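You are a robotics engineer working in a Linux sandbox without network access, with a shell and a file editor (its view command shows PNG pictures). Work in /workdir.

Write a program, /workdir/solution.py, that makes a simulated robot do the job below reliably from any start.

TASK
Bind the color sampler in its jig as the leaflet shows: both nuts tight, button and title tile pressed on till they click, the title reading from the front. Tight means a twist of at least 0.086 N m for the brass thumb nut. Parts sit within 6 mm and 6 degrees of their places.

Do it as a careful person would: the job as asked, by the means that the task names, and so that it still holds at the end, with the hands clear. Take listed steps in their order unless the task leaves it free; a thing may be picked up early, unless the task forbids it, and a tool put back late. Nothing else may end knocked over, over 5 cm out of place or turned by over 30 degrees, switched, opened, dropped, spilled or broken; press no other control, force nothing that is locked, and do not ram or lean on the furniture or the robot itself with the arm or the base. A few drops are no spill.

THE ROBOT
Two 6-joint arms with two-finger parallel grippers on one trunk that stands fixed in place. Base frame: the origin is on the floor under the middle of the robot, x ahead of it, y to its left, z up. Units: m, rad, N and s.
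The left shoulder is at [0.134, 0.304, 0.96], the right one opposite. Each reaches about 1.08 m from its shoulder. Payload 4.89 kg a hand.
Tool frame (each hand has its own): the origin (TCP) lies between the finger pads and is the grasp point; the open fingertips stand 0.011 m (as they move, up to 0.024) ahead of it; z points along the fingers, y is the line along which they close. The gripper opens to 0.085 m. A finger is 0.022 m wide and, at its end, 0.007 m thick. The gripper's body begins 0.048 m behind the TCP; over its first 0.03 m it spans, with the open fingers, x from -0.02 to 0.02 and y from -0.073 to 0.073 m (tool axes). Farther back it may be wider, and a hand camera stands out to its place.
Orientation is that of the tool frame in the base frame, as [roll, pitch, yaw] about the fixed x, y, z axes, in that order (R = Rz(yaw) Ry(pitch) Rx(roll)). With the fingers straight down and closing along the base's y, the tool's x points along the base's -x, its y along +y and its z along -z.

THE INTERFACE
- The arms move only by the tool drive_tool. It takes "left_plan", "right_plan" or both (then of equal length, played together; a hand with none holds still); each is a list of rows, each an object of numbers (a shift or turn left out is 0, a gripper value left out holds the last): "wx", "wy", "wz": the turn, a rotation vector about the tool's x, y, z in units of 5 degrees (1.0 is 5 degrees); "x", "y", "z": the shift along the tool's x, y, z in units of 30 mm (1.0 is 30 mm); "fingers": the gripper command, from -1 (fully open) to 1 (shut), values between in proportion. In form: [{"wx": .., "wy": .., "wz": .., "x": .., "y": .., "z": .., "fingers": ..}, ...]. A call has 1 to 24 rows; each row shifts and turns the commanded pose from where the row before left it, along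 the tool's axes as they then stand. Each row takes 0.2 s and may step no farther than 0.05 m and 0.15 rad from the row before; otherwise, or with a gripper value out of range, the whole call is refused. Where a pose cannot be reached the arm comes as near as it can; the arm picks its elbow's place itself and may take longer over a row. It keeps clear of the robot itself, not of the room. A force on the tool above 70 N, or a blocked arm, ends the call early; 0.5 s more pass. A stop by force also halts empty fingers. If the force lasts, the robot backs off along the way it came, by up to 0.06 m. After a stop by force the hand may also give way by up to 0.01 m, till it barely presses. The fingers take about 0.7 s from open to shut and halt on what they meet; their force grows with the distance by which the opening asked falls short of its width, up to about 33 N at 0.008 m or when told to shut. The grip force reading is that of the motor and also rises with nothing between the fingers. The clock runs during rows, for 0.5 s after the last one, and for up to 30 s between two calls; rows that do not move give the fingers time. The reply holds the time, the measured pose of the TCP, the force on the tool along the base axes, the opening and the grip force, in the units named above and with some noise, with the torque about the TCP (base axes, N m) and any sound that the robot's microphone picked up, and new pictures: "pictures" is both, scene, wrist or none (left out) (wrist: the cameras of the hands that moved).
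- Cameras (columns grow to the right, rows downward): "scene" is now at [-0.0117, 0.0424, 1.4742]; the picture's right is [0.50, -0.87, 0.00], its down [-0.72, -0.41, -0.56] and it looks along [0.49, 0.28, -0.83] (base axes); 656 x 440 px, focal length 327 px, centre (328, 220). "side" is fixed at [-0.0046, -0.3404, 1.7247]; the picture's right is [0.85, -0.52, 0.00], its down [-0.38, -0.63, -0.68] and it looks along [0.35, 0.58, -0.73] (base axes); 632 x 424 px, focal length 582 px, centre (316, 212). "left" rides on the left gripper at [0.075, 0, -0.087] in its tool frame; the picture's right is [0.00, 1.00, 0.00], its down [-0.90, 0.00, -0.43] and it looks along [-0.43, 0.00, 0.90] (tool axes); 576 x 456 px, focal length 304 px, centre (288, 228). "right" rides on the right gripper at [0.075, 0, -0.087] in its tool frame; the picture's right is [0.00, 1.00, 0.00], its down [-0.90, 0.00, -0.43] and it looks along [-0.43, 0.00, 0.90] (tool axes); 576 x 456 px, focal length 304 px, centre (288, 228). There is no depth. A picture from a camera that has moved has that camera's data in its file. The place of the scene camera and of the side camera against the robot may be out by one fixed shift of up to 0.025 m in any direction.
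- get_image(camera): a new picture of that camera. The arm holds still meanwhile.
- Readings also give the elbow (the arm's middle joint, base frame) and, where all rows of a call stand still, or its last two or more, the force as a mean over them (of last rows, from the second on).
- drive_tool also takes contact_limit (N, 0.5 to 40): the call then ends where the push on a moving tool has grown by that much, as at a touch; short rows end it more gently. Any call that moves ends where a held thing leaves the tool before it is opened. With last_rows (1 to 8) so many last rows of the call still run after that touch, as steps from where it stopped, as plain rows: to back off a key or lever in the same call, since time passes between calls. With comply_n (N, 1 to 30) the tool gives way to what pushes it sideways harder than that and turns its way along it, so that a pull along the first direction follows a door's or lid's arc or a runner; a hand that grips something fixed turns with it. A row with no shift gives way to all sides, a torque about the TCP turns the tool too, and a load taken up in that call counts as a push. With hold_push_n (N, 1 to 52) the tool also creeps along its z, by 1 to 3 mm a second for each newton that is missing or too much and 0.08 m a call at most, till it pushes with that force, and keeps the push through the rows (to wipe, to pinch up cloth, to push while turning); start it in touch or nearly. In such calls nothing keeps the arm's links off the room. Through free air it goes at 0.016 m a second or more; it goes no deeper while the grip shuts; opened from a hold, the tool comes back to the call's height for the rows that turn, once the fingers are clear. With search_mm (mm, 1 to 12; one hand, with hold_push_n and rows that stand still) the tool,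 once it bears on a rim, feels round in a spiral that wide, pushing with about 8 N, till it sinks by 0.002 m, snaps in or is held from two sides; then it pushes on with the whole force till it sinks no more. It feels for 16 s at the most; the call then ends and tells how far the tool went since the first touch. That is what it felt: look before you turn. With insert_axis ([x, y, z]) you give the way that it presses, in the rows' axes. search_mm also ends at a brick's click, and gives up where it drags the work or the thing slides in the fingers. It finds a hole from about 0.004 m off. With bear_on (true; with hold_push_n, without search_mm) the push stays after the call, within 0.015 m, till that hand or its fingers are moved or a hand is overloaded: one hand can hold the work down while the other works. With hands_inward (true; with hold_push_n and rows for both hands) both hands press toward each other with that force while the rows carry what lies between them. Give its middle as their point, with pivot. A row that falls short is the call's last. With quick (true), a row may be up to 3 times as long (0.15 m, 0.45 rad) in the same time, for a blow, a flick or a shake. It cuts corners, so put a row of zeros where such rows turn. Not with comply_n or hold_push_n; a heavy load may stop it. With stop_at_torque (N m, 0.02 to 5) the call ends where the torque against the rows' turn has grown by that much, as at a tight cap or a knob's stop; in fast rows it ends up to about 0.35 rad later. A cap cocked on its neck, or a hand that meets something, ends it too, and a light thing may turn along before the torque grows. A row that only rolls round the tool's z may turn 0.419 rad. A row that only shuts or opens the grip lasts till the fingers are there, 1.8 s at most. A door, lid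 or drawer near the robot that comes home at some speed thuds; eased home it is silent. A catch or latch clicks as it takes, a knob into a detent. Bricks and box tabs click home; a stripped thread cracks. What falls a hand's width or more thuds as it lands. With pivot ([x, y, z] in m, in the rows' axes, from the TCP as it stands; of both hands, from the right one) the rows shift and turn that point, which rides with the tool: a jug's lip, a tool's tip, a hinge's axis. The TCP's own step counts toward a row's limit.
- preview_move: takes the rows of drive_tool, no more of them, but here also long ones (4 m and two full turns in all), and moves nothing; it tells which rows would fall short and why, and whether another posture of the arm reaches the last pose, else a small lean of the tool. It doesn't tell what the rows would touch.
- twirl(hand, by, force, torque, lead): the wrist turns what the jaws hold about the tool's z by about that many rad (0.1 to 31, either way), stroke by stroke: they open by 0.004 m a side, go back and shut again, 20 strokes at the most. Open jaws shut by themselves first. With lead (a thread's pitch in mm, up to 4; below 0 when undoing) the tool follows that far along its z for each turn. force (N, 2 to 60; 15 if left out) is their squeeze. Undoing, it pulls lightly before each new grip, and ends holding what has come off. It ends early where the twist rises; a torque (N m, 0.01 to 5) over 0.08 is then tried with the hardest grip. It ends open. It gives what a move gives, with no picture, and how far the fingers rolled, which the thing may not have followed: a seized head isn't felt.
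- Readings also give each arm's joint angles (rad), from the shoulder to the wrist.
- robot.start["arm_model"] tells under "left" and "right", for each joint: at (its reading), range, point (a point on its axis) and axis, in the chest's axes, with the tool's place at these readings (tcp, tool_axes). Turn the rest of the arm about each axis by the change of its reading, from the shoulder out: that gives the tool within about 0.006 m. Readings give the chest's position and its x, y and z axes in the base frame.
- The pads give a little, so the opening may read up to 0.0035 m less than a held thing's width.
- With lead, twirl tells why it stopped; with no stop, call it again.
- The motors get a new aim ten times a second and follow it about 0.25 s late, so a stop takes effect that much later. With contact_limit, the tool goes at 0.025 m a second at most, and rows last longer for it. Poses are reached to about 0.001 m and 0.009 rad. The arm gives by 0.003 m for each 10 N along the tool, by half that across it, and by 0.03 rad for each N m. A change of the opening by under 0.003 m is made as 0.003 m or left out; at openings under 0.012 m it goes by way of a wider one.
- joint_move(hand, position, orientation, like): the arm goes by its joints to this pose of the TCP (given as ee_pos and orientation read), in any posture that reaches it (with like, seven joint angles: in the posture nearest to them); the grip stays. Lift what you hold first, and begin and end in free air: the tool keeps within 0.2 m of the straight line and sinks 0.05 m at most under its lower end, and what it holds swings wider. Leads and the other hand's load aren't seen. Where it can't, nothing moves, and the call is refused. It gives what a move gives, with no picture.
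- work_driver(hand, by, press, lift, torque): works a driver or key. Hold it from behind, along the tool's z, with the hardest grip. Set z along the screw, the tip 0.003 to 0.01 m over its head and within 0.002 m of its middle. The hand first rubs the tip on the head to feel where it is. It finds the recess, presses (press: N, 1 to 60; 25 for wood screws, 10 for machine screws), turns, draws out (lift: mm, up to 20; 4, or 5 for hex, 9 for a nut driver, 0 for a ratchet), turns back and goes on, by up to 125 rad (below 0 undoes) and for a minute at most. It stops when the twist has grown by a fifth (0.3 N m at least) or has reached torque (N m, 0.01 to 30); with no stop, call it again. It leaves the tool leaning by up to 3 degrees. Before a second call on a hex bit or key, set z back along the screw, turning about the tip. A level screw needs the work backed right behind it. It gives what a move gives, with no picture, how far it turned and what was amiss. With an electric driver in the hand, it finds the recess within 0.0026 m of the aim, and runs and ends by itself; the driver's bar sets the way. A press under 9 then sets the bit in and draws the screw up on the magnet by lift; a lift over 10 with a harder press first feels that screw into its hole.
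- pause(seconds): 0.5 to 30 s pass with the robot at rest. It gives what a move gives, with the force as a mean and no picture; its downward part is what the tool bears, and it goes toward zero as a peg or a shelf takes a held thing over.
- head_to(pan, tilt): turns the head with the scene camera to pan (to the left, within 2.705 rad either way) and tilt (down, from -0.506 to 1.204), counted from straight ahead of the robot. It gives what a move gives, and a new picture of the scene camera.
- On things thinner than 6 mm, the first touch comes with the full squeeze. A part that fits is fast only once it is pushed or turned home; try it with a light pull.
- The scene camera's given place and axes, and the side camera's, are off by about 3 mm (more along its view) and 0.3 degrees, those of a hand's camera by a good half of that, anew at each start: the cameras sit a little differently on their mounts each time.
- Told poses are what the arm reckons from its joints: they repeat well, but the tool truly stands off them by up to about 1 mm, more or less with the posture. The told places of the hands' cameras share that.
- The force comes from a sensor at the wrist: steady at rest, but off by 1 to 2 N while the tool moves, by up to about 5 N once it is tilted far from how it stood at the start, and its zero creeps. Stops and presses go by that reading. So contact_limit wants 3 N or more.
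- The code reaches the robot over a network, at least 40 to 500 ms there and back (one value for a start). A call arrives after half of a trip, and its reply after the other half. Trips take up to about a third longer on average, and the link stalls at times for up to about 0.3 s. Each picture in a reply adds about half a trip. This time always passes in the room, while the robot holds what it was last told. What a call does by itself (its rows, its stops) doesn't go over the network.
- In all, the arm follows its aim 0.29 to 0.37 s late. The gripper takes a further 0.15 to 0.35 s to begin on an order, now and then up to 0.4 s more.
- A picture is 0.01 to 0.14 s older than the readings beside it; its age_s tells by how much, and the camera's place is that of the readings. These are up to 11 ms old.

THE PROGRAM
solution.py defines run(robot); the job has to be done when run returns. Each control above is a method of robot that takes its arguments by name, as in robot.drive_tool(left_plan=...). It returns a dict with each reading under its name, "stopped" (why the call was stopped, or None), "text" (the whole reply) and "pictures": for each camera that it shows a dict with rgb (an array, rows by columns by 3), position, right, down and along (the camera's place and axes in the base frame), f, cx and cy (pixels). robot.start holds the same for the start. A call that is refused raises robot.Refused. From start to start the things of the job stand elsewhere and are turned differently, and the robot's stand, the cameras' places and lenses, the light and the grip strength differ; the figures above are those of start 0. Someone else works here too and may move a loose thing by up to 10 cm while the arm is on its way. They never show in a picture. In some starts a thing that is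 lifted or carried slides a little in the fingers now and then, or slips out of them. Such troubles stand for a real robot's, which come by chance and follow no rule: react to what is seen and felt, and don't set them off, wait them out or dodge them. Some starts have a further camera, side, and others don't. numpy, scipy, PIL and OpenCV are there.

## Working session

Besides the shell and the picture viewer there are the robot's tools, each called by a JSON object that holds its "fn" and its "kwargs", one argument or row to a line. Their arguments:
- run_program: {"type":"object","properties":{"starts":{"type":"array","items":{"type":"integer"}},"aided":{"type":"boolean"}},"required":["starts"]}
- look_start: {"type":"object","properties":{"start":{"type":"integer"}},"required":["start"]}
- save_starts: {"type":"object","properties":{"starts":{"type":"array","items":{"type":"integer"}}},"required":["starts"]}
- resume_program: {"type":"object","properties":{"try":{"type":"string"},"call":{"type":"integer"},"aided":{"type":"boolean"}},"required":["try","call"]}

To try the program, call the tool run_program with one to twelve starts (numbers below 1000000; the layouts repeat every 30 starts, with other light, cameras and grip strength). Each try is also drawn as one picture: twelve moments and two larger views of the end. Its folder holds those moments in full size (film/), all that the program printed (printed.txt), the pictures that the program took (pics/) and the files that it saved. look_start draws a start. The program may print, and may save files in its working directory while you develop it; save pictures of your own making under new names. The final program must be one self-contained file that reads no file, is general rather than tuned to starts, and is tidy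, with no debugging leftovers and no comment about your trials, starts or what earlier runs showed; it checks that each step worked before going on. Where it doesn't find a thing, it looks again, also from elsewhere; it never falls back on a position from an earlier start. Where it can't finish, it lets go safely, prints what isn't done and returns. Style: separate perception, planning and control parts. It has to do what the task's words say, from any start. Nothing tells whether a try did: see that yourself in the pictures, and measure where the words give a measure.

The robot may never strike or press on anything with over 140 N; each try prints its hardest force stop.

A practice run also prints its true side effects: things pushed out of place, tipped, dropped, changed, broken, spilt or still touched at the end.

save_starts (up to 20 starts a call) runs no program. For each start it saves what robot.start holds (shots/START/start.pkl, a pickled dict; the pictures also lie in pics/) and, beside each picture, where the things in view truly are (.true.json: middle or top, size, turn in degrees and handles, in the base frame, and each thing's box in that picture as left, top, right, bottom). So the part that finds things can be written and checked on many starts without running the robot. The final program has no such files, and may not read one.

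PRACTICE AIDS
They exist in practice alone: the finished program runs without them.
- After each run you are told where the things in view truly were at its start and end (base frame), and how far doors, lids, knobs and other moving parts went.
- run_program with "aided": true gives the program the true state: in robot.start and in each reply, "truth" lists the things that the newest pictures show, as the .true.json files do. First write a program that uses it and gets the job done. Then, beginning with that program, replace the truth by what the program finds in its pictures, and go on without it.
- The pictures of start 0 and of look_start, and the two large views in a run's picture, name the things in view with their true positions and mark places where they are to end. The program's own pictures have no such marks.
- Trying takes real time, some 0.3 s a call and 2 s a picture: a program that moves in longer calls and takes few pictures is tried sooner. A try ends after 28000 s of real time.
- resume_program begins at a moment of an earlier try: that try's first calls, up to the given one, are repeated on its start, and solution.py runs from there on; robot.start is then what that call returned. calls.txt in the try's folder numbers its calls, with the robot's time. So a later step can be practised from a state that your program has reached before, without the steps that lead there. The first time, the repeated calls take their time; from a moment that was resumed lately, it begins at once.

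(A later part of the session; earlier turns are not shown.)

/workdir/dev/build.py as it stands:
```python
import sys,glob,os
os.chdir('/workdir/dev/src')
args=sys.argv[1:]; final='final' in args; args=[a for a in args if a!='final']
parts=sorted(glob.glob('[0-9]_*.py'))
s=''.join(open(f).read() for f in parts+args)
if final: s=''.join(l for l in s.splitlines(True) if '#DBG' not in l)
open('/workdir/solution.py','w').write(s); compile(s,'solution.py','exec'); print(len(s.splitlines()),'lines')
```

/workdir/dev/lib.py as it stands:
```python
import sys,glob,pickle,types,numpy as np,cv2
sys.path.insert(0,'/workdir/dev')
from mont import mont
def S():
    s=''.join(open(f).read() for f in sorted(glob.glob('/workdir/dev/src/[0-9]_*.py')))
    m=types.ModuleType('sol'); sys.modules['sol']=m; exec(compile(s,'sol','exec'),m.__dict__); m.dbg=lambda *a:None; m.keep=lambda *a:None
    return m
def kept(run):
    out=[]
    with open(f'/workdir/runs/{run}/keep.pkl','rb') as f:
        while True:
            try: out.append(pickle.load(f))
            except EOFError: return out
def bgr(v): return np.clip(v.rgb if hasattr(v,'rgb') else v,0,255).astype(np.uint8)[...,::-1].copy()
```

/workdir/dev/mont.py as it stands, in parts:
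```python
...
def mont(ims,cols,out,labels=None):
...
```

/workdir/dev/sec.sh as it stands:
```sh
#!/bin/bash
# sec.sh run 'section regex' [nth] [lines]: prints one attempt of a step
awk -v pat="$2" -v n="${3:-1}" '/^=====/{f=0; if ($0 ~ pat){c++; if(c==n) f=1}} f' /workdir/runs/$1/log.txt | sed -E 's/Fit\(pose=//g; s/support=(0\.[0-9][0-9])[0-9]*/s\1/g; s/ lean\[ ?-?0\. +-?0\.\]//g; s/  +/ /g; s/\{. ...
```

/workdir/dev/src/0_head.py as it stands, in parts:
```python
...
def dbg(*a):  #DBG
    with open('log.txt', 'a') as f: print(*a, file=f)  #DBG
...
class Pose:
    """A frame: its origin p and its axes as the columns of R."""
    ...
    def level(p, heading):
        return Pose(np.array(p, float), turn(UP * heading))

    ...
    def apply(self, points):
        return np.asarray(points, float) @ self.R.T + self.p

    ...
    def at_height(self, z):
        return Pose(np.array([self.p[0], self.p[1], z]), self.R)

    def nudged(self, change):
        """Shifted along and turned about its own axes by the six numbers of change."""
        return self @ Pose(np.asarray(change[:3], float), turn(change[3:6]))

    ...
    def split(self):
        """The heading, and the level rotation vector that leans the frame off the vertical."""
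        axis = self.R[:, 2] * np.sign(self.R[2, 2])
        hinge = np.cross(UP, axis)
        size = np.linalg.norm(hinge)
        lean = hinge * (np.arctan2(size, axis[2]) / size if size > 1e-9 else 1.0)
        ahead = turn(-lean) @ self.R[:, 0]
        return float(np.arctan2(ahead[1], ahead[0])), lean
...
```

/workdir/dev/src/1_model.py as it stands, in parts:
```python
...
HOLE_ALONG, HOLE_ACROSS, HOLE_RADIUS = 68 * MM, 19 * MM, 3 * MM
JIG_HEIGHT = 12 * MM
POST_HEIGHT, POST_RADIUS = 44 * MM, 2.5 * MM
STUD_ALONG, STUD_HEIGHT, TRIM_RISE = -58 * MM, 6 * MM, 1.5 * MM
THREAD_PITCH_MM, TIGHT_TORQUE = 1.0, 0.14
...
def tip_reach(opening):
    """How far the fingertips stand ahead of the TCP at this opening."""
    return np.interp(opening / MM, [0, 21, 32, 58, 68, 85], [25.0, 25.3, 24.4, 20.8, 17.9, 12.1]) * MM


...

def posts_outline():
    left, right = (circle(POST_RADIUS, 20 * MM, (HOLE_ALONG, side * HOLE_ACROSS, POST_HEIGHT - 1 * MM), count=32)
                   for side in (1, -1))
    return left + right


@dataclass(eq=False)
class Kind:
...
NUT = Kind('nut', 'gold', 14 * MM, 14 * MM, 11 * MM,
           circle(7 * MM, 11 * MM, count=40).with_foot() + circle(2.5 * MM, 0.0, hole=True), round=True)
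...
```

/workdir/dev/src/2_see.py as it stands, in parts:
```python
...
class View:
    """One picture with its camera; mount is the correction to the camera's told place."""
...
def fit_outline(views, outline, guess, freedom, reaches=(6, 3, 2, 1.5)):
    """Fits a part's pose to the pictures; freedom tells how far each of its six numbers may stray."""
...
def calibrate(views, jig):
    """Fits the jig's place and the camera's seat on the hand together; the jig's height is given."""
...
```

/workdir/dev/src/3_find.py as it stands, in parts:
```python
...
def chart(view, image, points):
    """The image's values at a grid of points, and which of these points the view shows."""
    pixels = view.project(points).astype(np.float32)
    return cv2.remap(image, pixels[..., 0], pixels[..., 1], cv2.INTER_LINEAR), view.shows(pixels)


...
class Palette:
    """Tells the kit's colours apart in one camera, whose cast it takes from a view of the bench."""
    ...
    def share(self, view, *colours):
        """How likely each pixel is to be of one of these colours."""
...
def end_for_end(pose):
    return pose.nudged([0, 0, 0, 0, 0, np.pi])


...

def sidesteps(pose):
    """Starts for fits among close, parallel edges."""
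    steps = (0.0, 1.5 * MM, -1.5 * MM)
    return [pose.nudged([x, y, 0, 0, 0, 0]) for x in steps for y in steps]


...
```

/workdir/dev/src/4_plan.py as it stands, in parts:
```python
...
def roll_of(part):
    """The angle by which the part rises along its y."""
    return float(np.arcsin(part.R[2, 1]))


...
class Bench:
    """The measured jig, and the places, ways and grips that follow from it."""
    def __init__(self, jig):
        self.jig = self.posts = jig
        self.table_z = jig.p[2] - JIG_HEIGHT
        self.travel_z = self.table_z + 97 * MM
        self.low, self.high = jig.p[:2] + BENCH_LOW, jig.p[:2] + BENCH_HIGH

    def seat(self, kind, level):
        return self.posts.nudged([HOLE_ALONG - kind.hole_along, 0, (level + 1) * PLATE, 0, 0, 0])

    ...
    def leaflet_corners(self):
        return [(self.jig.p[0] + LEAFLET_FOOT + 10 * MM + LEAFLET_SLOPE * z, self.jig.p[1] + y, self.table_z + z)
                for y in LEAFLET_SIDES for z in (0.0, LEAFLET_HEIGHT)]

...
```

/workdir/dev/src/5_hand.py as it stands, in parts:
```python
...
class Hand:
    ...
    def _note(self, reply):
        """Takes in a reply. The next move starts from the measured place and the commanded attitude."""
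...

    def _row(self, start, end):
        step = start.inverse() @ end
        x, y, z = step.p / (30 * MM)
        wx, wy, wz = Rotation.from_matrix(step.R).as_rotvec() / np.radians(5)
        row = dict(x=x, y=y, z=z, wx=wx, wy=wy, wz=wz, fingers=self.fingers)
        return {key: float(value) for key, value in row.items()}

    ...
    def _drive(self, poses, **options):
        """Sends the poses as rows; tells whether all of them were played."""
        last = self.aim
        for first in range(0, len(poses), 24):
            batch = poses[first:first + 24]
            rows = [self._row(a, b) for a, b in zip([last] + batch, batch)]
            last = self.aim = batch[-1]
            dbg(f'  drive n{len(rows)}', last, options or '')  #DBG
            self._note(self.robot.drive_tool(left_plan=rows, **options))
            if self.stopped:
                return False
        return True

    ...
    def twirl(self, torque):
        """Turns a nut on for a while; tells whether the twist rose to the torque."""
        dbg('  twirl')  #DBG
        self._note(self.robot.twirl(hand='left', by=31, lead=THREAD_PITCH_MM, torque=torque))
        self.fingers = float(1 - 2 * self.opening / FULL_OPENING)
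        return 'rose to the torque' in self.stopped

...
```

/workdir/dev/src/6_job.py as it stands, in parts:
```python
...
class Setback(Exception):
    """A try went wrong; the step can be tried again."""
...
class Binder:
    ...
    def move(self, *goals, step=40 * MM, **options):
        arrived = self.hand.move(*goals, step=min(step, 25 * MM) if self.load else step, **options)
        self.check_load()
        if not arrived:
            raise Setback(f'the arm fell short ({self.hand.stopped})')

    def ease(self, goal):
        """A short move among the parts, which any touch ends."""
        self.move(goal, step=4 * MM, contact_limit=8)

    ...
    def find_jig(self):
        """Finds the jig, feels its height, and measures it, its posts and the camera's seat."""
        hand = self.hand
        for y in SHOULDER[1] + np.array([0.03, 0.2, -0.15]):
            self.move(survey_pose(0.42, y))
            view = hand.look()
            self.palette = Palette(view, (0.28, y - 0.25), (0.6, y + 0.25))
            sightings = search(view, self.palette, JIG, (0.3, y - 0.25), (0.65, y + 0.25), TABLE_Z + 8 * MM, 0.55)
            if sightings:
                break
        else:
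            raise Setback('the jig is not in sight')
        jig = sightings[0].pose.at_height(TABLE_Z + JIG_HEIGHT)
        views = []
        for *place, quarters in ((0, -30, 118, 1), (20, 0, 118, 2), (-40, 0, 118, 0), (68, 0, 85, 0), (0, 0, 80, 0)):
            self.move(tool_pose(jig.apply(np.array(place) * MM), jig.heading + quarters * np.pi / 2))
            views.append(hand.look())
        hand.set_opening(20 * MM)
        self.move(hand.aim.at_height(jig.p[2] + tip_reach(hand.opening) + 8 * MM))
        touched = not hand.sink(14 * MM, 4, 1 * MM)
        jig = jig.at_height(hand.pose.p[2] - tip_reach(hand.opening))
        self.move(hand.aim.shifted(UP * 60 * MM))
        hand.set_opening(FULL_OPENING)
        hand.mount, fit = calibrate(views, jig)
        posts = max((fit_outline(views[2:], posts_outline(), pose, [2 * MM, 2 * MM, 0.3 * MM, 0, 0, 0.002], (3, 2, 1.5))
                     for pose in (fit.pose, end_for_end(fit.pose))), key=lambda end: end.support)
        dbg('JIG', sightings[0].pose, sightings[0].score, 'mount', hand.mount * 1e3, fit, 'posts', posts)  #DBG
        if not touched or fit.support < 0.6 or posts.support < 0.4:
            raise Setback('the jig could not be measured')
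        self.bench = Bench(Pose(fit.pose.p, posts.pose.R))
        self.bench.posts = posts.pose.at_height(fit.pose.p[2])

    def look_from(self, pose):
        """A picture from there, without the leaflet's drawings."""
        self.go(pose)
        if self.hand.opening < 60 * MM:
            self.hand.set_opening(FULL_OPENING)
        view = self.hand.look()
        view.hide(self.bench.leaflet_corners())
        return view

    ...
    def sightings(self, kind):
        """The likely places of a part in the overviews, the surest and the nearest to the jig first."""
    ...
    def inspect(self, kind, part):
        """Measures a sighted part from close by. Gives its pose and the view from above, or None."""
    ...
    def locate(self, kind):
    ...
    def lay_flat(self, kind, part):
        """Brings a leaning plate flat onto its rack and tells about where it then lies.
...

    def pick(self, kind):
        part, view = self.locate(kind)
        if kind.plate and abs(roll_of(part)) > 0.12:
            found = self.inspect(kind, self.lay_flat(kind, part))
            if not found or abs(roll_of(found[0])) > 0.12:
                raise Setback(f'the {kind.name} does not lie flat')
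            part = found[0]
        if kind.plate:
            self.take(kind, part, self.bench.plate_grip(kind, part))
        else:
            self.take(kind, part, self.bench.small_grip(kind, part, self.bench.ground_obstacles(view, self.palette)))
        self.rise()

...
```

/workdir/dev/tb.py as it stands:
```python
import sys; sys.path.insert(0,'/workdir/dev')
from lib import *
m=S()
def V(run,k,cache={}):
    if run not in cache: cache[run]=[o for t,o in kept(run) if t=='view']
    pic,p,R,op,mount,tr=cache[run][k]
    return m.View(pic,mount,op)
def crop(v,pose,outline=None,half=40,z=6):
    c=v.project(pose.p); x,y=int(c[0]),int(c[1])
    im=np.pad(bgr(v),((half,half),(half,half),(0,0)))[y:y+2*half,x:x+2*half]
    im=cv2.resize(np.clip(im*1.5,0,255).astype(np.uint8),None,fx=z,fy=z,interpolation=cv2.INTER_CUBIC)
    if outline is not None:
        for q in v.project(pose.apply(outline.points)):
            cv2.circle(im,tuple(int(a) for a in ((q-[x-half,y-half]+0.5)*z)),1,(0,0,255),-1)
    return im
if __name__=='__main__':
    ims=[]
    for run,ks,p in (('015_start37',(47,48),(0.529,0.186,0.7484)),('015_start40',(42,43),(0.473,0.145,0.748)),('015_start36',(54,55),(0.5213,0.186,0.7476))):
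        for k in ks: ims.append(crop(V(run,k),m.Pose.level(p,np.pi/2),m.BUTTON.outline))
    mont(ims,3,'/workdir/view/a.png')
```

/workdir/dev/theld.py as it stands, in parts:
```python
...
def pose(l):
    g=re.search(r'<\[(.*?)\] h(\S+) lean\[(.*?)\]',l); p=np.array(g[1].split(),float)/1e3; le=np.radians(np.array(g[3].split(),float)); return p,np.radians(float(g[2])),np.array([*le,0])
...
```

{"fn": "run_program", "kwargs": {
  "starts": [65,66,77,42,74,58],
  "aided": true
}}

```text
start 65: the program ran to its end; ended at 205 s after 93 calls; force stops 0; side effects: none; picture: runs/019_start65/film.png
truly, at the start (base frame, m): blue painted leaf middle [0.429, 0.615, 0.757], turned -88.0 degrees; cream spacer strip middle [0.36, 0.425, 0.755], turned -90.0 degrees; green painted leaf middle [0.346, 0.029, 0.757], turned -91.0 degrees; cream spacer strip middle [0.356, 0.368, 0.755], turned -93.0 degrees; yellow painted leaf middle [0.322, 0.577, 0.756], turned -88.0 degrees; cream spacer strip middle [0.356, 0.312, 0.755], turned -93.0 degrees; orange painted leaf middle [0.438, 0.011, 0.757], turned -97.0 degrees; cream spacer strip middle [0.36, 0.257, 0.755], turned -100.0 degrees; red painted leaf middle [0.545, 0.6, 0.757], turned -90.0 degrees; cream spacer strip middle [0.357, 0.197, 0.755], turned -86.0 degrees; black front cover middle [0.545, 0.03, 0.758], turned -90.0 degrees; brass thumb nut middle [0.41, 0.472, 0.745], turned -108.0 degrees; brass thumb nut middle [0.482, 0.46, 0.745], turned -121.0 degrees; title tile middle [0.43, 0.14, 0.744], turned -55.0 degrees; teal button middle [0.563, 0.277, 0.745], turned -100.0 degrees; black sample album middle [0.535, -0.373, 1.088], turned -90.0 degrees
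truly, at the end (base frame, m): blue painted leaf middle [0.429, 0.615, 0.757], turned -88.0 degrees; cream spacer strip middle [0.36, 0.425, 0.755], turned -90.0 degrees; green painted leaf middle [0.346, 0.029, 0.757], turned -91.0 degrees; cream spacer strip middle [0.356, 0.368, 0.755], turned -93.0 degrees; yellow painted leaf middle [0.49, 0.315, 0.756], turned -90.0 degrees; cream spacer strip middle [0.356, 0.312, 0.755], turned -93.0 degrees; orange painted leaf middle [0.438, 0.011, 0.757], turned -97.0 degrees; cream spacer strip middle [0.49, 0.383, 0.757], turned -90.0 degrees; red painted leaf middle [0.545, 0.6, 0.757], turned -90.0 degrees; cream spacer strip middle [0.357, 0.197, 0.755], turned -86.0 degrees; black front cover middle [0.545, 0.03, 0.758], turned -90.0 degrees; brass thumb nut middle [0.41, 0.472, 0.745], turned -108.0 degrees; brass thumb nut middle [0.482, 0.46, 0.745], turned -121.0 degrees; title tile middle [0.43, 0.14, 0.744], turned -55.0 degrees; teal button middle [0.563, 0.277, 0.745], turned -100.0 degrees; black sample album middle [0.535, -0.373, 1.088], turned -90.0 degrees
The sampler is bound.

start 66: the program ran to its end; ended at 204 s after 97 calls; force stops 0; side effects: none; picture: runs/019_start66/film.png
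truly, at the start (base frame, m): blue painted leaf middle [0.465, 0.586, 0.757], turned -88.0 degrees; cream spacer strip middle [0.36, 0.425, 0.755], turned -90.0 degrees; green painted leaf middle [0.323, 0.043, 0.757], turned -91.0 degrees; cream spacer strip middle [0.356, 0.364, 0.755], turned -96.0 degrees; yellow painted leaf middle [0.362, 0.606, 0.757], turned -86.0 degrees; cream spacer strip middle [0.36, 0.315, 0.755], turned -90.0 degrees; orange painted leaf middle [0.45, 0.019, 0.757], turned -87.0 degrees; cream spacer strip middle [0.359, 0.247, 0.755], turned -86.0 degrees; red painted leaf middle [0.545, 0.6, 0.757], turned -90.0 degrees; cream spacer strip middle [0.363, 0.205, 0.755], turned -90.0 degrees; black front cover middle [0.545, 0.03, 0.758], turned -90.0 degrees; brass thumb nut middle [0.564, 0.366, 0.745], turned -57.0 degrees; brass thumb nut middle [0.491, 0.455, 0.745], turned -115.0 degrees; title tile middle [0.451, 0.156, 0.744], turned 133.0 degrees; teal button middle [0.522, 0.187, 0.745], turned -72.0 degrees; green sample album middle [0.539, -0.329, 1.122], turned -90.0 degrees
truly, at the end (base frame, m): blue painted leaf middle [0.465, 0.586, 0.757], turned -88.0 degrees; cream spacer strip middle [0.36, 0.425, 0.755], turned -90.0 degrees; green painted leaf middle [0.49, 0.315, 0.756], turned -90.0 degrees; cream spacer strip middle [0.356, 0.364, 0.755], turned -96.0 degrees; yellow painted leaf middle [0.362, 0.606, 0.757], turned -86.0 degrees; cream spacer strip middle [0.49, 0.383, 0.757], turned -91.0 degrees; orange painted leaf middle [0.45, 0.019, 0.757], turned -87.0 degrees; cream spacer strip middle [0.359, 0.247, 0.755], turned -86.0 degrees; red painted leaf middle [0.545, 0.6, 0.757], turned -90.0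 degrees; cream spacer strip middle [0.363, 0.205, 0.755], turned -90.0 degrees; black front cover middle [0.545, 0.03, 0.758], turned -90.0 degrees; brass thumb nut middle [0.564, 0.366, 0.745], turned -57.0 degrees; brass thumb nut middle [0.491, 0.455, 0.745], turned -115.0 degrees; title tile middle [0.451, 0.156, 0.744], turned 133.0 degrees; teal button middle [0.522, 0.187, 0.745], turned -72.0 degrees; green sample album middle [0.539, -0.329, 1.122], turned -90.0 degrees
The sampler is bound.

start 77: the program ran to its end; ended at 222 s after 94 calls; force stops 0; side effects: none; picture: runs/019_start77/film.png
truly, at the start (base frame, m): blue painted leaf middle [0.463, 0.553, 0.757], turned -90.0 degrees; cream spacer strip middle [0.355, 0.376, 0.755], turned -94.0 degrees; green painted leaf middle [0.323, 0.0, 0.756], turned -90.0 degrees; cream spacer strip middle [0.361, 0.314, 0.755], turned -101.0 degrees; yellow painted leaf middle [0.337, 0.563, 0.757], turned -79.0 degrees; cream spacer strip middle [0.36, 0.265, 0.755], turned -90.0 degrees; orange painted leaf middle [0.444, -0.031, 0.757], turned -103.0 degrees; cream spacer strip middle [0.356, 0.203, 0.755], turned -90.0 degrees; red painted leaf middle [0.559, 0.56, 0.757], turned -89.0 degrees; cream spacer strip middle [0.36, 0.155, 0.755], turned -90.0 degrees; black front cover middle [0.545, -0.02, 0.758], turned -90.0 degrees; brass thumb nut middle [0.411, 0.445, 0.745], turned -146.0 degrees; brass thumb nut middle [0.565, 0.372, 0.745], turned -86.0 degrees; title tile middle [0.441, 0.123, 0.744], turned -90.0 degrees; teal button middle [0.547, 0.102, 0.745], turned -101.0 degrees; black sample album middle [0.527, -0.303, 1.083], turned -90.0 degrees
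truly, at the end (base frame, m): blue painted leaf middle [0.463, 0.553, 0.757], turned -90.0 degrees; cream spacer strip middle [0.355, 0.376, 0.755], turned -94.0 degrees; green painted leaf middle [0.49, 0.266, 0.756], turned -90.0 degrees; cream spacer strip middle [0.49, 0.334, 0.757], turned -90.0 degrees; yellow painted leaf middle [0.337, 0.563, 0.757], turned -79.0 degrees; cream spacer strip middle [0.36, 0.265, 0.755], turned -90.0 degrees; orange painted leaf middle [0.444, -0.031, 0.757], turned -103.0 degrees; cream spacer strip middle [0.356, 0.203, 0.755], turned -90.0 degrees; red painted leaf middle [0.559, 0.56, 0.757], turned -89.0 degrees; cream spacer strip middle [0.36, 0.155, 0.755], turned -90.0 degrees; black front cover middle [0.545, -0.02, 0.758], turned -90.0 degrees; brass thumb nut middle [0.411, 0.445, 0.745], turned -146.0 degrees; brass thumb nut middle [0.565, 0.372, 0.745], turned -86.0 degrees; title tile middle [0.441, 0.123, 0.744], turned -90.0 degrees; teal button middle [0.547, 0.102, 0.745], turned -101.0 degrees; black sample album middle [0.527, -0.303, 1.083], turned -90.0 degrees
The sampler is bound.

start 42: the program ran to its end; ended at 201 s after 97 calls; force stops 0; side effects: none; picture: runs/019_start42/film.png
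truly, at the start (base frame, m): blue painted leaf middle [0.504, 0.6, 0.757], turned -83.0 degrees; cream spacer strip middle [0.358, 0.425, 0.755], turned -86.0 degrees; green painted leaf middle [0.344, 0.017, 0.757], turned -92.0 degrees; cream spacer strip middle [0.359, 0.372, 0.755], turned -88.0 degrees; yellow painted leaf middle [0.345, 0.618, 0.757], turned -101.0 degrees; cream spacer strip middle [0.356, 0.31, 0.755], turned -85.0 degrees; orange painted leaf middle [0.439, 0.012, 0.757], turned -91.0 degrees; cream spacer strip middle [0.359, 0.253, 0.755], turned -82.0 degrees; red painted leaf middle [0.6, 0.614, 0.753], turned -96.0 degrees; cream spacer strip middle [0.365, 0.204, 0.755], turned -93.0 degrees; black front cover middle [0.545, 0.03, 0.758], turned -90.0 degrees; brass thumb nut middle [0.42, 0.514, 0.745], turned -169.0 degrees; brass thumb nut middle [0.529, 0.459, 0.745], turned -72.0 degrees; title tile middle [0.442, 0.136, 0.744], turned -85.0 degrees; teal button middle [0.496, 0.185, 0.745], turned -60.0 degrees; black sample album middle [0.535, -0.373, 1.088], turned -90.0 degrees
truly, at the end (base frame, m): blue painted leaf middle [0.507, 0.6, 0.757], turned -83.0 degrees; cream spacer strip middle [0.358, 0.425, 0.755], turned -86.0 degrees; green painted leaf middle [0.344, 0.017, 0.757], turned -92.0 degrees; cream spacer strip middle [0.359, 0.372, 0.755], turned -88.0 degrees; yellow painted leaf middle [0.345, 0.618, 0.757], turned -101.0 degrees; cream spacer strip middle [0.356, 0.31, 0.755], turned -85.0 degrees; orange painted leaf middle [0.439, 0.012, 0.757], turned -91.0 degrees; cream spacer strip middle [0.49, 0.383, 0.757], turned -90.0 degrees; red painted leaf middle [0.49, 0.315, 0.756], turned -90.0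 degrees; cream spacer strip middle [0.365, 0.204, 0.755], turned -93.0 degrees; black front cover middle [0.545, 0.03, 0.758], turned -90.0 degrees; brass thumb nut middle [0.42, 0.514, 0.745], turned -169.0 degrees; brass thumb nut middle [0.529, 0.459, 0.745], turned -72.0 degrees; title tile middle [0.442, 0.136, 0.744], turned -85.0 degrees; teal button middle [0.496, 0.185, 0.745], turned -60.0 degrees; black sample album middle [0.535, -0.373, 1.088], turned -90.0 degrees
The sampler is bound.

start 74: the program ran to its end; ended at 199 s after 97 calls; force stops 0; side effects: none; picture: runs/019_start74/film.png
truly, at the start (base frame, m): blue painted leaf middle [0.46, 0.603, 0.757], turned -85.0 degrees; cream spacer strip middle [0.356, 0.427, 0.755], turned -85.0 degrees; green painted leaf middle [0.358, 0.035, 0.757], turned -85.0 degrees; cream spacer strip middle [0.362, 0.377, 0.755], turned -90.0 degrees; yellow painted leaf middle [0.363, 0.606, 0.757], turned -88.0 degrees; cream spacer strip middle [0.356, 0.313, 0.755], turned -86.0 degrees; orange painted leaf middle [0.449, 0.019, 0.757], turned -88.0 degrees; cream spacer strip middle [0.356, 0.257, 0.755], turned -88.0 degrees; red painted leaf middle [0.587, 0.623, 0.757], turned -81.0 degrees; cream spacer strip middle [0.364, 0.197, 0.755], turned -96.0 degrees; black front cover middle [0.545, 0.03, 0.758], turned -90.0 degrees; brass thumb nut middle [0.454, 0.457, 0.745], turned 20.0 degrees; brass thumb nut middle [0.56, 0.333, 0.745], turned -97.0 degrees; title tile middle [0.431, 0.156, 0.744], turned -103.0 degrees; teal button middle [0.575, 0.176, 0.745], turned -93.0 degrees; green sample album middle [0.539, -0.329, 1.122], turned -90.0 degrees
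truly, at the end (base frame, m): blue painted leaf middle [0.46, 0.603, 0.757], turned -85.0 degrees; cream spacer strip middle [0.356, 0.427, 0.755], turned -85.0 degrees; green painted leaf middle [0.358, 0.035, 0.757], turned -85.0 degrees; cream spacer strip middle [0.49, 0.383, 0.757], turned -90.0 degrees; yellow painted leaf middle [0.363, 0.606, 0.757], turned -88.0 degrees; cream spacer strip middle [0.356, 0.313, 0.755], turned -86.0 degrees; orange painted leaf middle [0.449, 0.019, 0.757], turned -88.0 degrees; cream spacer strip middle [0.356, 0.257, 0.755], turned -88.0 degrees; red painted leaf middle [0.49, 0.315, 0.756], turned -90.0 degrees; cream spacer strip middle [0.364, 0.197, 0.755], turned -96.0 degrees; black front cover middle [0.545, 0.03, 0.758], turned -90.0 degrees; brass thumb nut middle [0.454, 0.457, 0.745], turned 20.0 degrees; brass thumb nut middle [0.56, 0.333, 0.745], turned -97.0 degrees; title tile middle [0.431, 0.156, 0.744], turned -103.0 degrees; teal button middle [0.575, 0.176, 0.745], turned -93.0 degrees; green sample album middle [0.539, -0.329, 1.122], turned -90.0 degrees
The sampler is bound.

start 58: the program ran to its end; ended at 188 s after 92 calls; force stops 0; side effects: none; picture: runs/019_start58/film.png
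truly, at the start (base frame, m): blue painted leaf middle [0.468, 0.605, 0.757], turned -93.0 degrees; cream spacer strip middle [0.356, 0.439, 0.755], turned -84.0 degrees; green painted leaf middle [0.349, 0.026, 0.757], turned -87.0 degrees; cream spacer strip middle [0.363, 0.376, 0.755], turned -95.0 degrees; yellow painted leaf middle [0.337, 0.599, 0.757], turned -97.0 degrees; cream spacer strip middle [0.354, 0.305, 0.755], turned -91.0 degrees; orange painted leaf middle [0.442, 0.029, 0.757], turned -97.0 degrees; cream spacer strip middle [0.354, 0.258, 0.755], turned -94.0 degrees; red painted leaf middle [0.593, 0.623, 0.755], turned -83.0 degrees; cream spacer strip middle [0.355, 0.194, 0.755], turned -84.0 degrees; black front cover middle [0.545, 0.03, 0.758], turned -90.0 degrees; brass thumb nut middle [0.439, 0.493, 0.745], turned -118.0 degrees; brass thumb nut middle [0.577, 0.397, 0.745], turned 63.0 degrees; title tile middle [0.452, 0.173, 0.744], turned 32.0 degrees; teal button middle [0.541, 0.176, 0.745], turned -111.0 degrees; black sample album middle [0.535, -0.373, 1.088], turned -90.0 degrees
truly, at the end (base frame, m): blue painted leaf middle [0.468, 0.605, 0.757], turned -93.0 degrees; cream spacer strip middle [0.356, 0.439, 0.755], turned -84.0 degrees; green painted leaf middle [0.349, 0.026, 0.757], turned -87.0 degrees; cream spacer strip middle [0.49, 0.383, 0.757], turned -90.0 degrees; yellow painted leaf middle [0.337, 0.599, 0.757], turned -97.0 degrees; cream spacer strip middle [0.354, 0.305, 0.755], turned -91.0 degrees; orange painted leaf middle [0.442, 0.029, 0.757], turned -97.0 degrees; cream spacer strip middle [0.354, 0.258, 0.755], turned -94.0 degrees; red painted leaf middle [0.491, 0.314, 0.756], turned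 -90.0 degrees; cream spacer strip middle [0.355, 0.194, 0.755], turned -84.0 degrees; black front cover middle [0.545, 0.03, 0.758], turned -90.0 degrees; brass thumb nut middle [0.439, 0.493, 0.745], turned -118.0 degrees; brass thumb nut middle [0.577, 0.397, 0.745], turned 63.0 degrees; title tile middle [0.452, 0.173, 0.744], turned 32.0 degrees; teal button middle [0.541, 0.176, 0.745], turned -111.0 degrees; black sample album middle [0.535, -0.373, 1.088], turned -90.0 degrees
The sampler is bound.
```

```bash
cd /workdir; for s in 65 66 77 42 74 58; do echo "== $s"; grep -E 'JIG|INSPECT|GAP|FLOOR|SEEN|hold_push|SETBACK' runs/019_start$s/log.txt | sed -E 's/Fit\(pose=//g; s/support=(0\.[0-9][0-9])[0-9]*/s\1/g; s/ lean\[ ?-?0\. +-?0\.\]//g; s/  +/ /g; s/(\.[0-9]{2})[0-9]{5,}/\1/; s/JIG.*mount/JIG/' | cut -c1-170 | tr '\n' '|' | sed 's/|GAP/ G/g; s/|FLOOR/ F/g' | tr '|' '\n'; done; W=190 bash dev/sec.sh 019_start66 special 1 | grep -B8 -A8 hold_push | head -24
```

```text
== 65
JIG [-0.2993 1.0982 1.1887 0.2261 0.1105 -0.9308] <[489.48 314.95 751.85] h90.03>, s0.93, count=1333) posts <[489.62 315.08 751.54] h90.04>, s0.49, count=70)
INSPECT yellow leaf 0.65 <[321.6 577.06 755.22] h92.29 lean[ 0.05 -24.51]>, support=1.0, count=308) True
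INSPECT yellow leaf 0.7 <[321.72 576.87 754.94] h92.30 lean[ -0.05 -24.63]>, support=1.0, count=320) True
 drive n12 <[368.13 579.62 783.93] h92.30> {'hold_push_n': 4}
INSPECT yellow leaf 0.81 <[338.98 578.01 755.74] h90.98 lean[-0.25 0.48]>, s0.94, count=466) True G -1.57 G -0.17 F 3.42
SEEN yellow leaf <[489.3 315.04 754.99] h89.64 lean[-0.07 -0.38]>, s0.98, count=467) True off [-0.3152 -0.0367 0.1409]
INSPECT spacer 0.89 <[359.89 256.22 756.35] h79.82 lean[ 1.19 -0.43]>, s0.98, count=188) True G -1.88 G -1.48 F 2.71
SEEN spacer <[489.22 383. 758. ] h89.86 lean[-0.09 -0.34]>, s0.93, count=189) True off [-0.3462 -0.078 0.142 ]
== 66
JIG [-0.3393 -0.1675 -2.2226 -0.3215 -0.2291 -0.7736] <[488.79 315.7 751.02] h90.08>, s0.98, count=1368) posts <[488.96 315.79 750.74] h90.08>, s0.90, count=81)
INSPECT green leaf 0.88 <[323.4 43.47 755.03] h89.37 lean[ 0.41 -27.91]>, s0.95, count=291) True
 drive n11 <[365.61 42.81 780.4 ] h89.37> {'hold_push_n': 4}
INSPECT green leaf 0.99 <[340.24 42.77 754.84] h89.89 lean[0.07 0.04]>, s0.94, count=468) True G -0.93 G -0.53 F 4.96
SEEN green leaf <[488.51 316.13 754.03] h90.02 lean[-0.2 -0.32]>, s0.81, count=469) True off [-0.449 0.3442 0.0128]
INSPECT spacer 0.94 <[358.92 315.79 756.81] h90.22 lean[ 2.38 -0.5 ]>, s0.82, count=188) True G -1.74 G -1.04 F 3.15
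SEEN spacer <[488.96 383.91 757.9 ] h89.23 lean[ 0.02 -0.26]>, s0.93, count=189) True off [0.0948 0.1248 0.8826]
== 77
JIG [ 1.6672 -0.765 -1.0224 1.1351 0.3007 -0.6032] <[490.93 265.2 752.24] h89.97>, s0.96, count=1341) posts <[490.84 265.55 752. ] h89.98>, s0.63, count=69)
INSPECT green leaf 0.82 <[324.62 -0.36 756.86] h89.95 lean[ 0.26 -28.72]>, s0.88, count=320) True
 drive n11 <[365.54 -0.54 781.02] h89.95> {'hold_push_n': 4}
INSPECT green leaf 0.99 <[340.12 -1.53 756.06] h90.52 lean[-0.18 -0.67]>, s0.90, count=413) True G -1.49 G -0.09 F 3.00
SEEN green leaf <[490.72 265.26 755.96] h90.12 lean[ 0.17 -0.65]>, s0.74, count=469) True off [-0.1251 -0.2898 0.721 ]
INSPECT spacer 0.93 <[362.08 313.95 756.59] h79.23 lean[ 1.37 -0.91]>, support=1.0, count=187) True G -1.25 G 22.14
 drive n22 <[491.14 333.92 799.62] h90.29 lean[0.05 0.1 ]> {'hold_push_n': 3} G -0.89 F 3.30
SEEN spacer <[491.4 333.73 758.66] h90.06 lean[-0.15 -0.41]>, s0.95, count=189) True off [0.5315 0.1756 0.4251]
== 42
JIG [-0.5323 -1.2614 -1.0283 -0.1743 0.0907 -0.515 ] <[489.03 315.14 751.62] h89.99>, s0.98, count=1368) posts <[489.08 315.21 751.3 ] h89.98>, s0.58, count=86)
INSPECT red leaf 0.84 <[598.72 614.63 752.35] h83.63 lean[ 0.3 15.47]>, s0.98, count=294) True
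INSPECT red leaf 0.98 <[549.83 620.21 759.09] h84.08 lean[-2.09 3. ]>, s0.96, count=464) True G -1.12 G -2.72 F 1.17
SEEN red leaf <[489.03 315.57 755.25] h90.14 lean[-0.3 -0.01]>, s0.80, count=463) True off [-0.0464 0.3614 0.6328]
INSPECT spacer 0.92 <[358.13 253.57 756.82] h98.02 lean[0.44 0.02]>, s0.97, count=187) True G -1.24 G -2.74 F 1.75
SEEN spacer <[489.22 382.43 757.85] h89.91 lean[ 0.17 -0.08]>, s0.94, count=187) True off [ 0.1218 -0.7801 0.2232]
== 74
JIG [1.1866 0.2967 0.9296 0.3104 0.0643 1.5213] <[489.18 315.12 751.73] h89.95>, s0.96, count=1335) posts <[489.32 315.49 751.57] h89.95>, s0.63, count=71)
INSPECT red leaf 0.89 <[586. 622.85 756. ] h99.60 lean[ 0.34 19.34]>, s0.96, count=304) True
 drive n16 <[527.77 612.44 783.81] h99.60> {'hold_push_n': 4}
INSPECT red leaf 0.98 <[560.39 619.75 756.43] h100.19 lean[0.39 0.04]>, s0.95, count=447) True G -1.02 G 23.98
 drive n22 <[489.01 315.66 798.31] h89.90 lean[-0.06 -0.11]> {'hold_push_n': 3} G -0.75 F 2.64
SEEN red leaf <[488.86 315.89 755.37] h89.97 lean[ 0.18 -0.93]>, s0.76, count=471) True off [-0.464 0.4035 0.6412]
INSPECT spacer 0.7 <[361.03 377.71 756.95] h90.66 lean[ 1.16 -0.78]>, s0.94, count=187) True G -1.39 G -0.09 F 2.70
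SEEN spacer <[489.43 383.12 758.62] h90.31 lean[-0.57 -0.54]>, s0.91, count=188) True off [ 0.0527 -0.3684 0.8987]
== 58
JIG [ 0.4224 1.3054 -0.2643 -1.0056 -0.3669 0.4003] <[490.49 315.42 752.3 ] h90.08>, s0.96, count=1335) posts <[490.38 315.37 752.14] h90.08>, s0.46, count=70)
INSPECT red leaf 0.91 <[593.35 623.89 754.46] h97.46 lean[ 0.43 17.77]>, s0.98, count=303) True
 drive n17 <[529.32 616.18 784.08] h97.46> {'hold_push_n': 4}
INSPECT red leaf 0.96 <[581.3 622.15 757.14] h96.33 lean[ 0.64 -0.02]>, s0.94, count=380) True
INSPECT red leaf 0.98 <[581.27 622.24 757.22] h96.29 lean[ 0.68 -0.39]>, s0.90, count=474) True G -1.14 G -2.07 F 2.02
SEEN red leaf <[490.92 315.95 756.66] h90.34 lean[0.08 0.94]>, s0.82, count=464) True off [0.5336 0.583 1.3576]
INSPECT spacer 0.93 <[363.63 375.92 757.7 ] h85.74 lean[ 1.22 -1.18]>, s0.90, count=186) True G -2.13 G -1.03 F 2.85
SEEN spacer <[490.47 383.12 759.69] h89.94 lean[-0.43 -0.53]>, s0.89, count=188) True off [ 0.1806 -0.2505 1.3848]
 drive n5 <[375.97 48.38 836. ] h96.00> 
 t64.3 <[375.97 48.38 836. ] h95.91 lean[-0.01 0.09]> F [-0.3, 0.2, 0.0] [-0.03, -0.01, 0.01] w 0.0 31.1 
 drive n5 <[339.24 43.28 836.02] h89.37> 
 t66.2 <[339.37 43.38 836.4 ] h89.32 lean[0. 0.21]> F [0.6, 0.3, 0.3] [-0.03, 0.1, 0.0] w 0.0 30.9 
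 drive n12 <[339.24 43.28 800.57] h89.37> {c8}
 t69.3 <[339.77 43.28 800.2 ] h89.32 lean[0. 0.21]> F [0.5, -0.2, 0.7] [0.05, 0.07, 0.0] w 0.0 31.4 
 drive n17 <[339.77 43.28 774.94] h89.37> {c3}
 t73.1 <[339.77 43.18 780.4 ] h89.32 lean[0. 0.09]> F [0.1, -0.2, 1.0] [0.03, 0.03, 0.01] w 0.0 29.0 row 16 (left hand): touch
 drive n11 <[365.61 42.81 780.4 ] h89.37> {'hold_push_n': 4}
 t76.1 <[363.97 43.18 780.2 ] h89.32 lean[0. 0.32]> F [-1.8, 0.9, 3.3] [-0.07, 0.02, 0.02] w 0.0 29.7 
 drive n8 <[363.97 43.18 836.02] h89.37> 
 t78.5 <[364.17 42.88 834.4 ] h89.32 lean[0. 0.21]> F [0.3, 0.3, -0.8] [-0.03, 0.06, 0.0] w 0.0 31.2 
 drive n5 <[349.24 43.1 836.02] h89.37> 
 t80.3 <[350.07 42.98 836.4 ] h89.32 lean[0. 0.21]> F [0.6, 0.0, -0.1] [0.01, 0.1, 0.01] w 0.0 31.3 
 drive n5 <[350.07 42.98 836.4 ] h89.37> 
 t82.9 <[350.07 42.98 836.4 ] h89.32 lean[0. 0.21]> F [0.5, 0.2, 0.1] [-0.02, 0.09, 0.01] w 0.0851 0.0 
 view 11
```

```bash
cd /workdir && cat > /tmp/t.py <<'E'
import sys,re; sys.path.insert(0,'/workdir/dev')
from tb import *
MM=1e-3; ims=[]
for s in (65,66,77,42,74,58):
    run=f'019_start{s}'; K=[o for t,o in kept(run) if t=='view']
    l=[l for l in open(f'/workdir/runs/{run}/log.txt') if l.startswith('JIG')][0]
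    jp=np.array(re.findall(r'<\[([^\]]*)\]',l)[1].split(),float)*MM
    vs=[m.View(K[i][0],np.zeros(6),K[i][3]) for i in range(1,6)]
    mount,f=m.calibrate(vs,m.Pose.level(jp,np.pi/2))
    pal=m.Palette(m.View(K[0][0],np.zeros(6),K[0][3]),(0.28,.334-.25),(0.6,.334+.25))
    def brass(jig):
        pts=jig.apply([(m.HOLE_ALONG,s*m.HOLE_ACROSS,z*MM) for s in (1,-1) for z in range(10,42,2)])[None]
        return np.mean([m.chart(v,pal.share(v,'gold'),pts)[0].mean() for v in vs])
    print(s,[[round(m.fit_outline([v],m.posts_outline(),p,[2*MM,2*MM,.3*MM,0,0,.002],(3,2,1.5)).support,2) for v in vs[2:]] for p in (f.pose,m.end_for_end(f.pose))],brass(f.pose),brass(m.end_for_end(f.pose)))
    if s in(65,58):
        for v in vs[2:]: ims.append(crop(v,f.pose.nudged([.068,0,.04,0,0,0]),None,half=70,z=4))
mont(ims,3,'/workdir/view/a.png')
E
python3 /tmp/t.py
```

```text
65 [[0.0, 0.76, 1.0], [0.59, 0.0, 0.31]] 0.7151878 0.0081448415Traceback (most recent call last):
  File "/tmp/t.py", line 16, in <module>
    for v in vs[2:]: ims.append(crop(v,f.pose.nudged([.068,0,.04,0,0,0]),None,half=70,z=4))
                                ~~~~^^^^^^^^^^^^^^^^^^^^^^^^^^^^^^^^^^^^^^^^^^^^^^^^^^^^^^
  File "/workdir/dev/tb.py", line 11, in crop
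    im=cv2.resize(np.clip(im*1.5,0,255).astype(np.uint8),None,fx=z,fy=z,interpolation=cv2.INTER_CUBIC)
cv2.error: OpenCV(4.12.0) /io/opencv/modules/imgproc/src/resize.cpp:4208: error: (-215:Assertion failed) !ssize.empty() in function 'resize'
```

View /workdir/view/a.png

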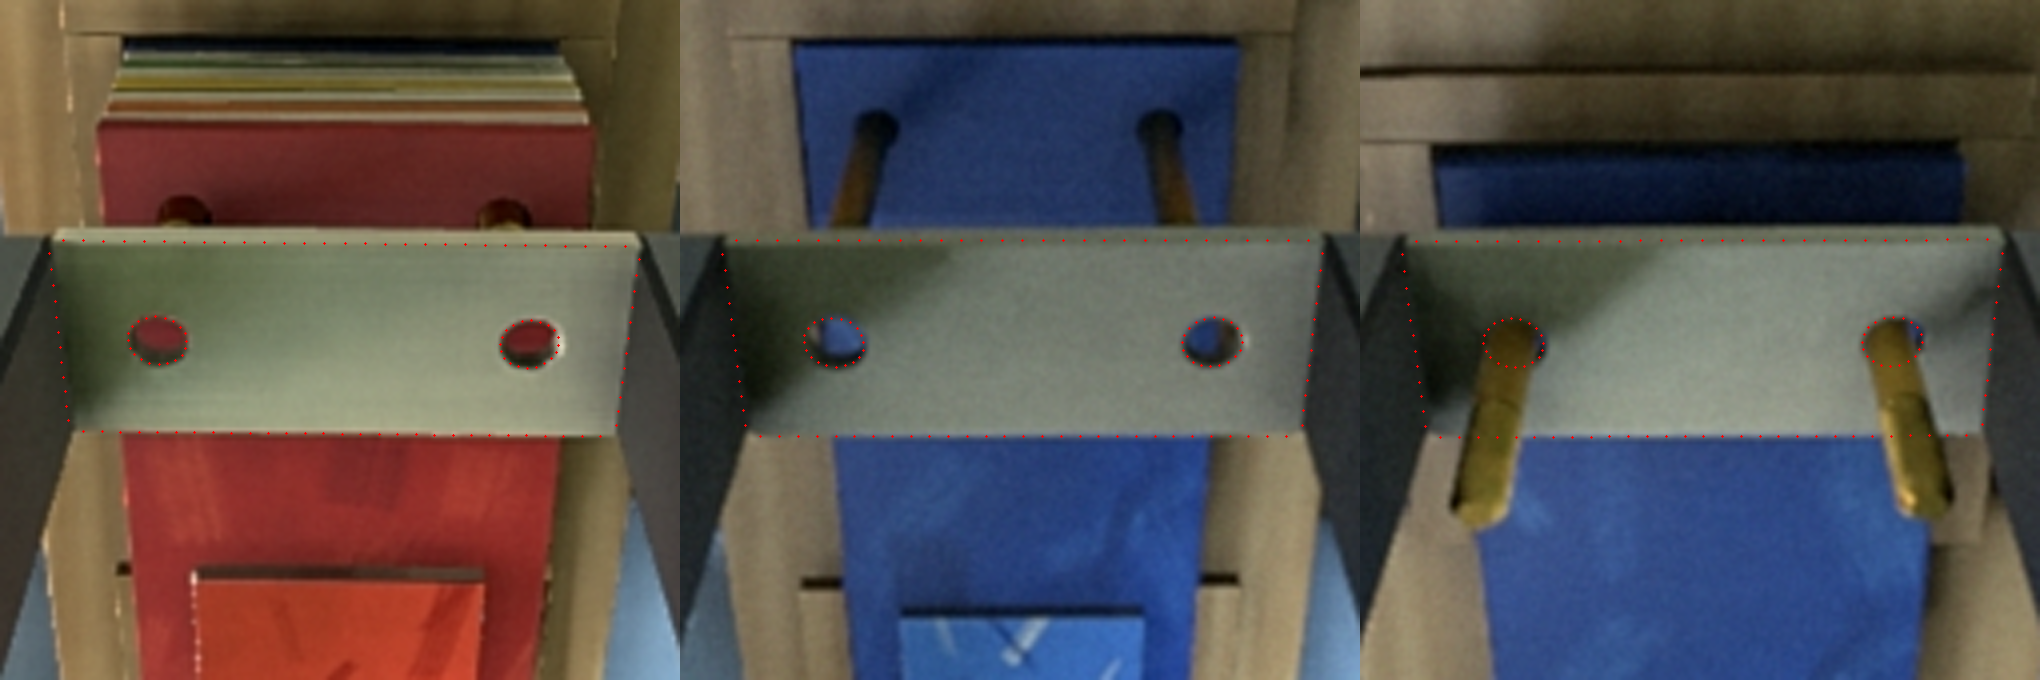

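```bash
cd /workdir && sed -i '/if s in(65,58)/,$d' /tmp/t.py && python3 /tmp/t.py && python3 - <<'E'
def sub(f,a,b,n=1):
    s=open(f).read(); assert s.count(a)>=1,(f,a); open(f,'w').write(s.replace(a,b) if n==0 else s.replace(a,b,n))
def between(f,a,b,new):
    s=open(f).read(); i=s.index(a); j=s.index(b,i) if b else len(s); open(f,'w').write(s[:i]+new+s[j:])
between('dev/src/1_model.py','def posts_outline','@dataclass(eq=False)','')
sub('dev/src/1_model.py','POST_HEIGHT, POST_RADIUS = 44 * MM, 2.5 * MM','POST_HEIGHT = 44 * MM')
sub('dev/src/3_find.py','def sidesteps','''def post_evidence(views, palette, jig):
    """The share of brass where the posts would stand, were the jig at this pose."""
    points = jig.apply([[(HOLE_ALONG, side * HOLE_ACROSS, z) for z in np.linspace(0.25, 0.95, 15) * POST_HEIGHT]
                        for side in (1, -1)])
    return float(np.mean([chart(view, palette.share(view, NUT.colour), points)[0] for view in views]))


def sidesteps''')
f='dev/src/4_plan.py'
sub(f,'self.jig = self.posts = jig','self.jig = jig'); sub(f,'self.posts.','self.jig.',0)
f='dev/src/6_job.py'
between(f,'        posts = max((fit_outline','    def look_from','''        jig = max(fit.pose, end_for_end(fit.pose), key=partial(post_evidence, views, self.palette))
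        dbg('JIG', sightings[0].pose, sightings[0].score, 'mount', hand.mount * 1e3, fit, 'posts', post_evidence(views, self.palette, jig))  #DBG
        if not touched or fit.support < 0.6 or post_evidence(views, self.palette, jig) < 0.15:
            raise Setback('the jig could not be measured')
        self.bench = Bench(jig)

''')
between(f,'    def pick','        if kind.plate:\n            self.take','''    def pick(self, kind):
        part, view = self.locate(kind)
        for tries in range(4):
            if abs(roll_of(part)) < 0.12:
                break
            found = tries < 3 and self.inspect(kind, self.lay_flat(kind, part))
            if not found:
                raise Setback(f'the {kind.name} could not be laid flat')
            part = found[0]
''')
sub(f,'"""Finds the jig, feels its height, and measures it, its posts and the camera\'s seat."""','"""Finds the jig, feels its height, and measures its place together with the camera\'s seat."""')
sub(f,"""        self.move(hand.aim.at_height(jig.p[2] + tip_reach(hand.opening) + 8 * MM))""","""        self.ease(hand.aim.at_height(jig.p[2] + tip_reach(hand.opening) + 8 * MM))""")
E
grep -n 'posts\b' dev/src/[0-9]*.py | head -20; python3 dev/build.py
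```

```text
65 [[0.0, 0.76, 1.0], [0.59, 0.0, 0.31]] 0.7151878 0.0081448415
66 [[0.87, 0.94, 0.97], [0.59, 0.0, 0.62]] 0.8537033 0.009298867
77 [[0.0, 0.91, 0.83], [0.5, 0.0, 0.34]] 0.81291467 0.0074154995
42 [[0.75, 0.97, 1.0], [0.5, 0.0, 0.38]] 0.73518384 0.008659262
74 [[0.0, 0.79, 0.83], [0.41, 0.0, 0.28]] 0.75445175 0.008706878
58 [[0.0, 0.88, 0.97], [0.5, 0.0, 0.38]] 0.80653745 0.010216899
dev/src/1_model.py:100:    """The jig's frame lies in the middle of the back cover's top, with x towards the posts."""
dev/src/3_find.py:132:    """The share of brass where the posts would stand, were the jig at this pose."""
dev/src/6_job.py:97:        dbg('JIG', sightings[0].pose, sightings[0].score, 'mount', hand.mount * 1e3, fit, 'posts', post_evidence(views, self.palette, jig))  #DBG
dev/src/6_job.py:319:        """Lowers the held plate over the posts to its seat and lets it go."""
dev/src/6_job.py:332:        raise Setback(f'the {kind.name} did not go over the posts')
dev/src/6_job.py:335:        """Works a plate that hangs on the posts down them, with the fingertips between the posts."""
1420 lines
```

```bash
cd /workdir && python3 - <<'E'
def sub(f,a,b,n=1):
    s=open(f).read(); assert s.count(a)>=1,(f,a); open(f,'w').write(s.replace(a,b) if n==0 else s.replace(a,b,n))
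f='dev/src/5_hand.py'
sub(f,"""    def _row(self, start, end):""","""    def _call(self, control, **arguments):
        try:
            self._note(control(**arguments))
        except self.robot.Refused as refusal:
            self.stopped, self.aim = f'refused: {refusal}', self.pose
            dbg('REFUSED', refusal)  #DBG

    def _row(self, start, end):""")
sub(f,"self._note(self.robot.drive_tool(left_plan=rows, **options))","self._call(self.robot.drive_tool, left_plan=rows, **options)")
sub(f,"self._note(self.robot.twirl(hand='left', by=31, lead=THREAD_PITCH_MM, torque=torque))","self._call(self.robot.twirl, hand='left', by=31, lead=THREAD_PITCH_MM, torque=torque)")
E
python3 dev/build.py
```

```text
1427 lines
```

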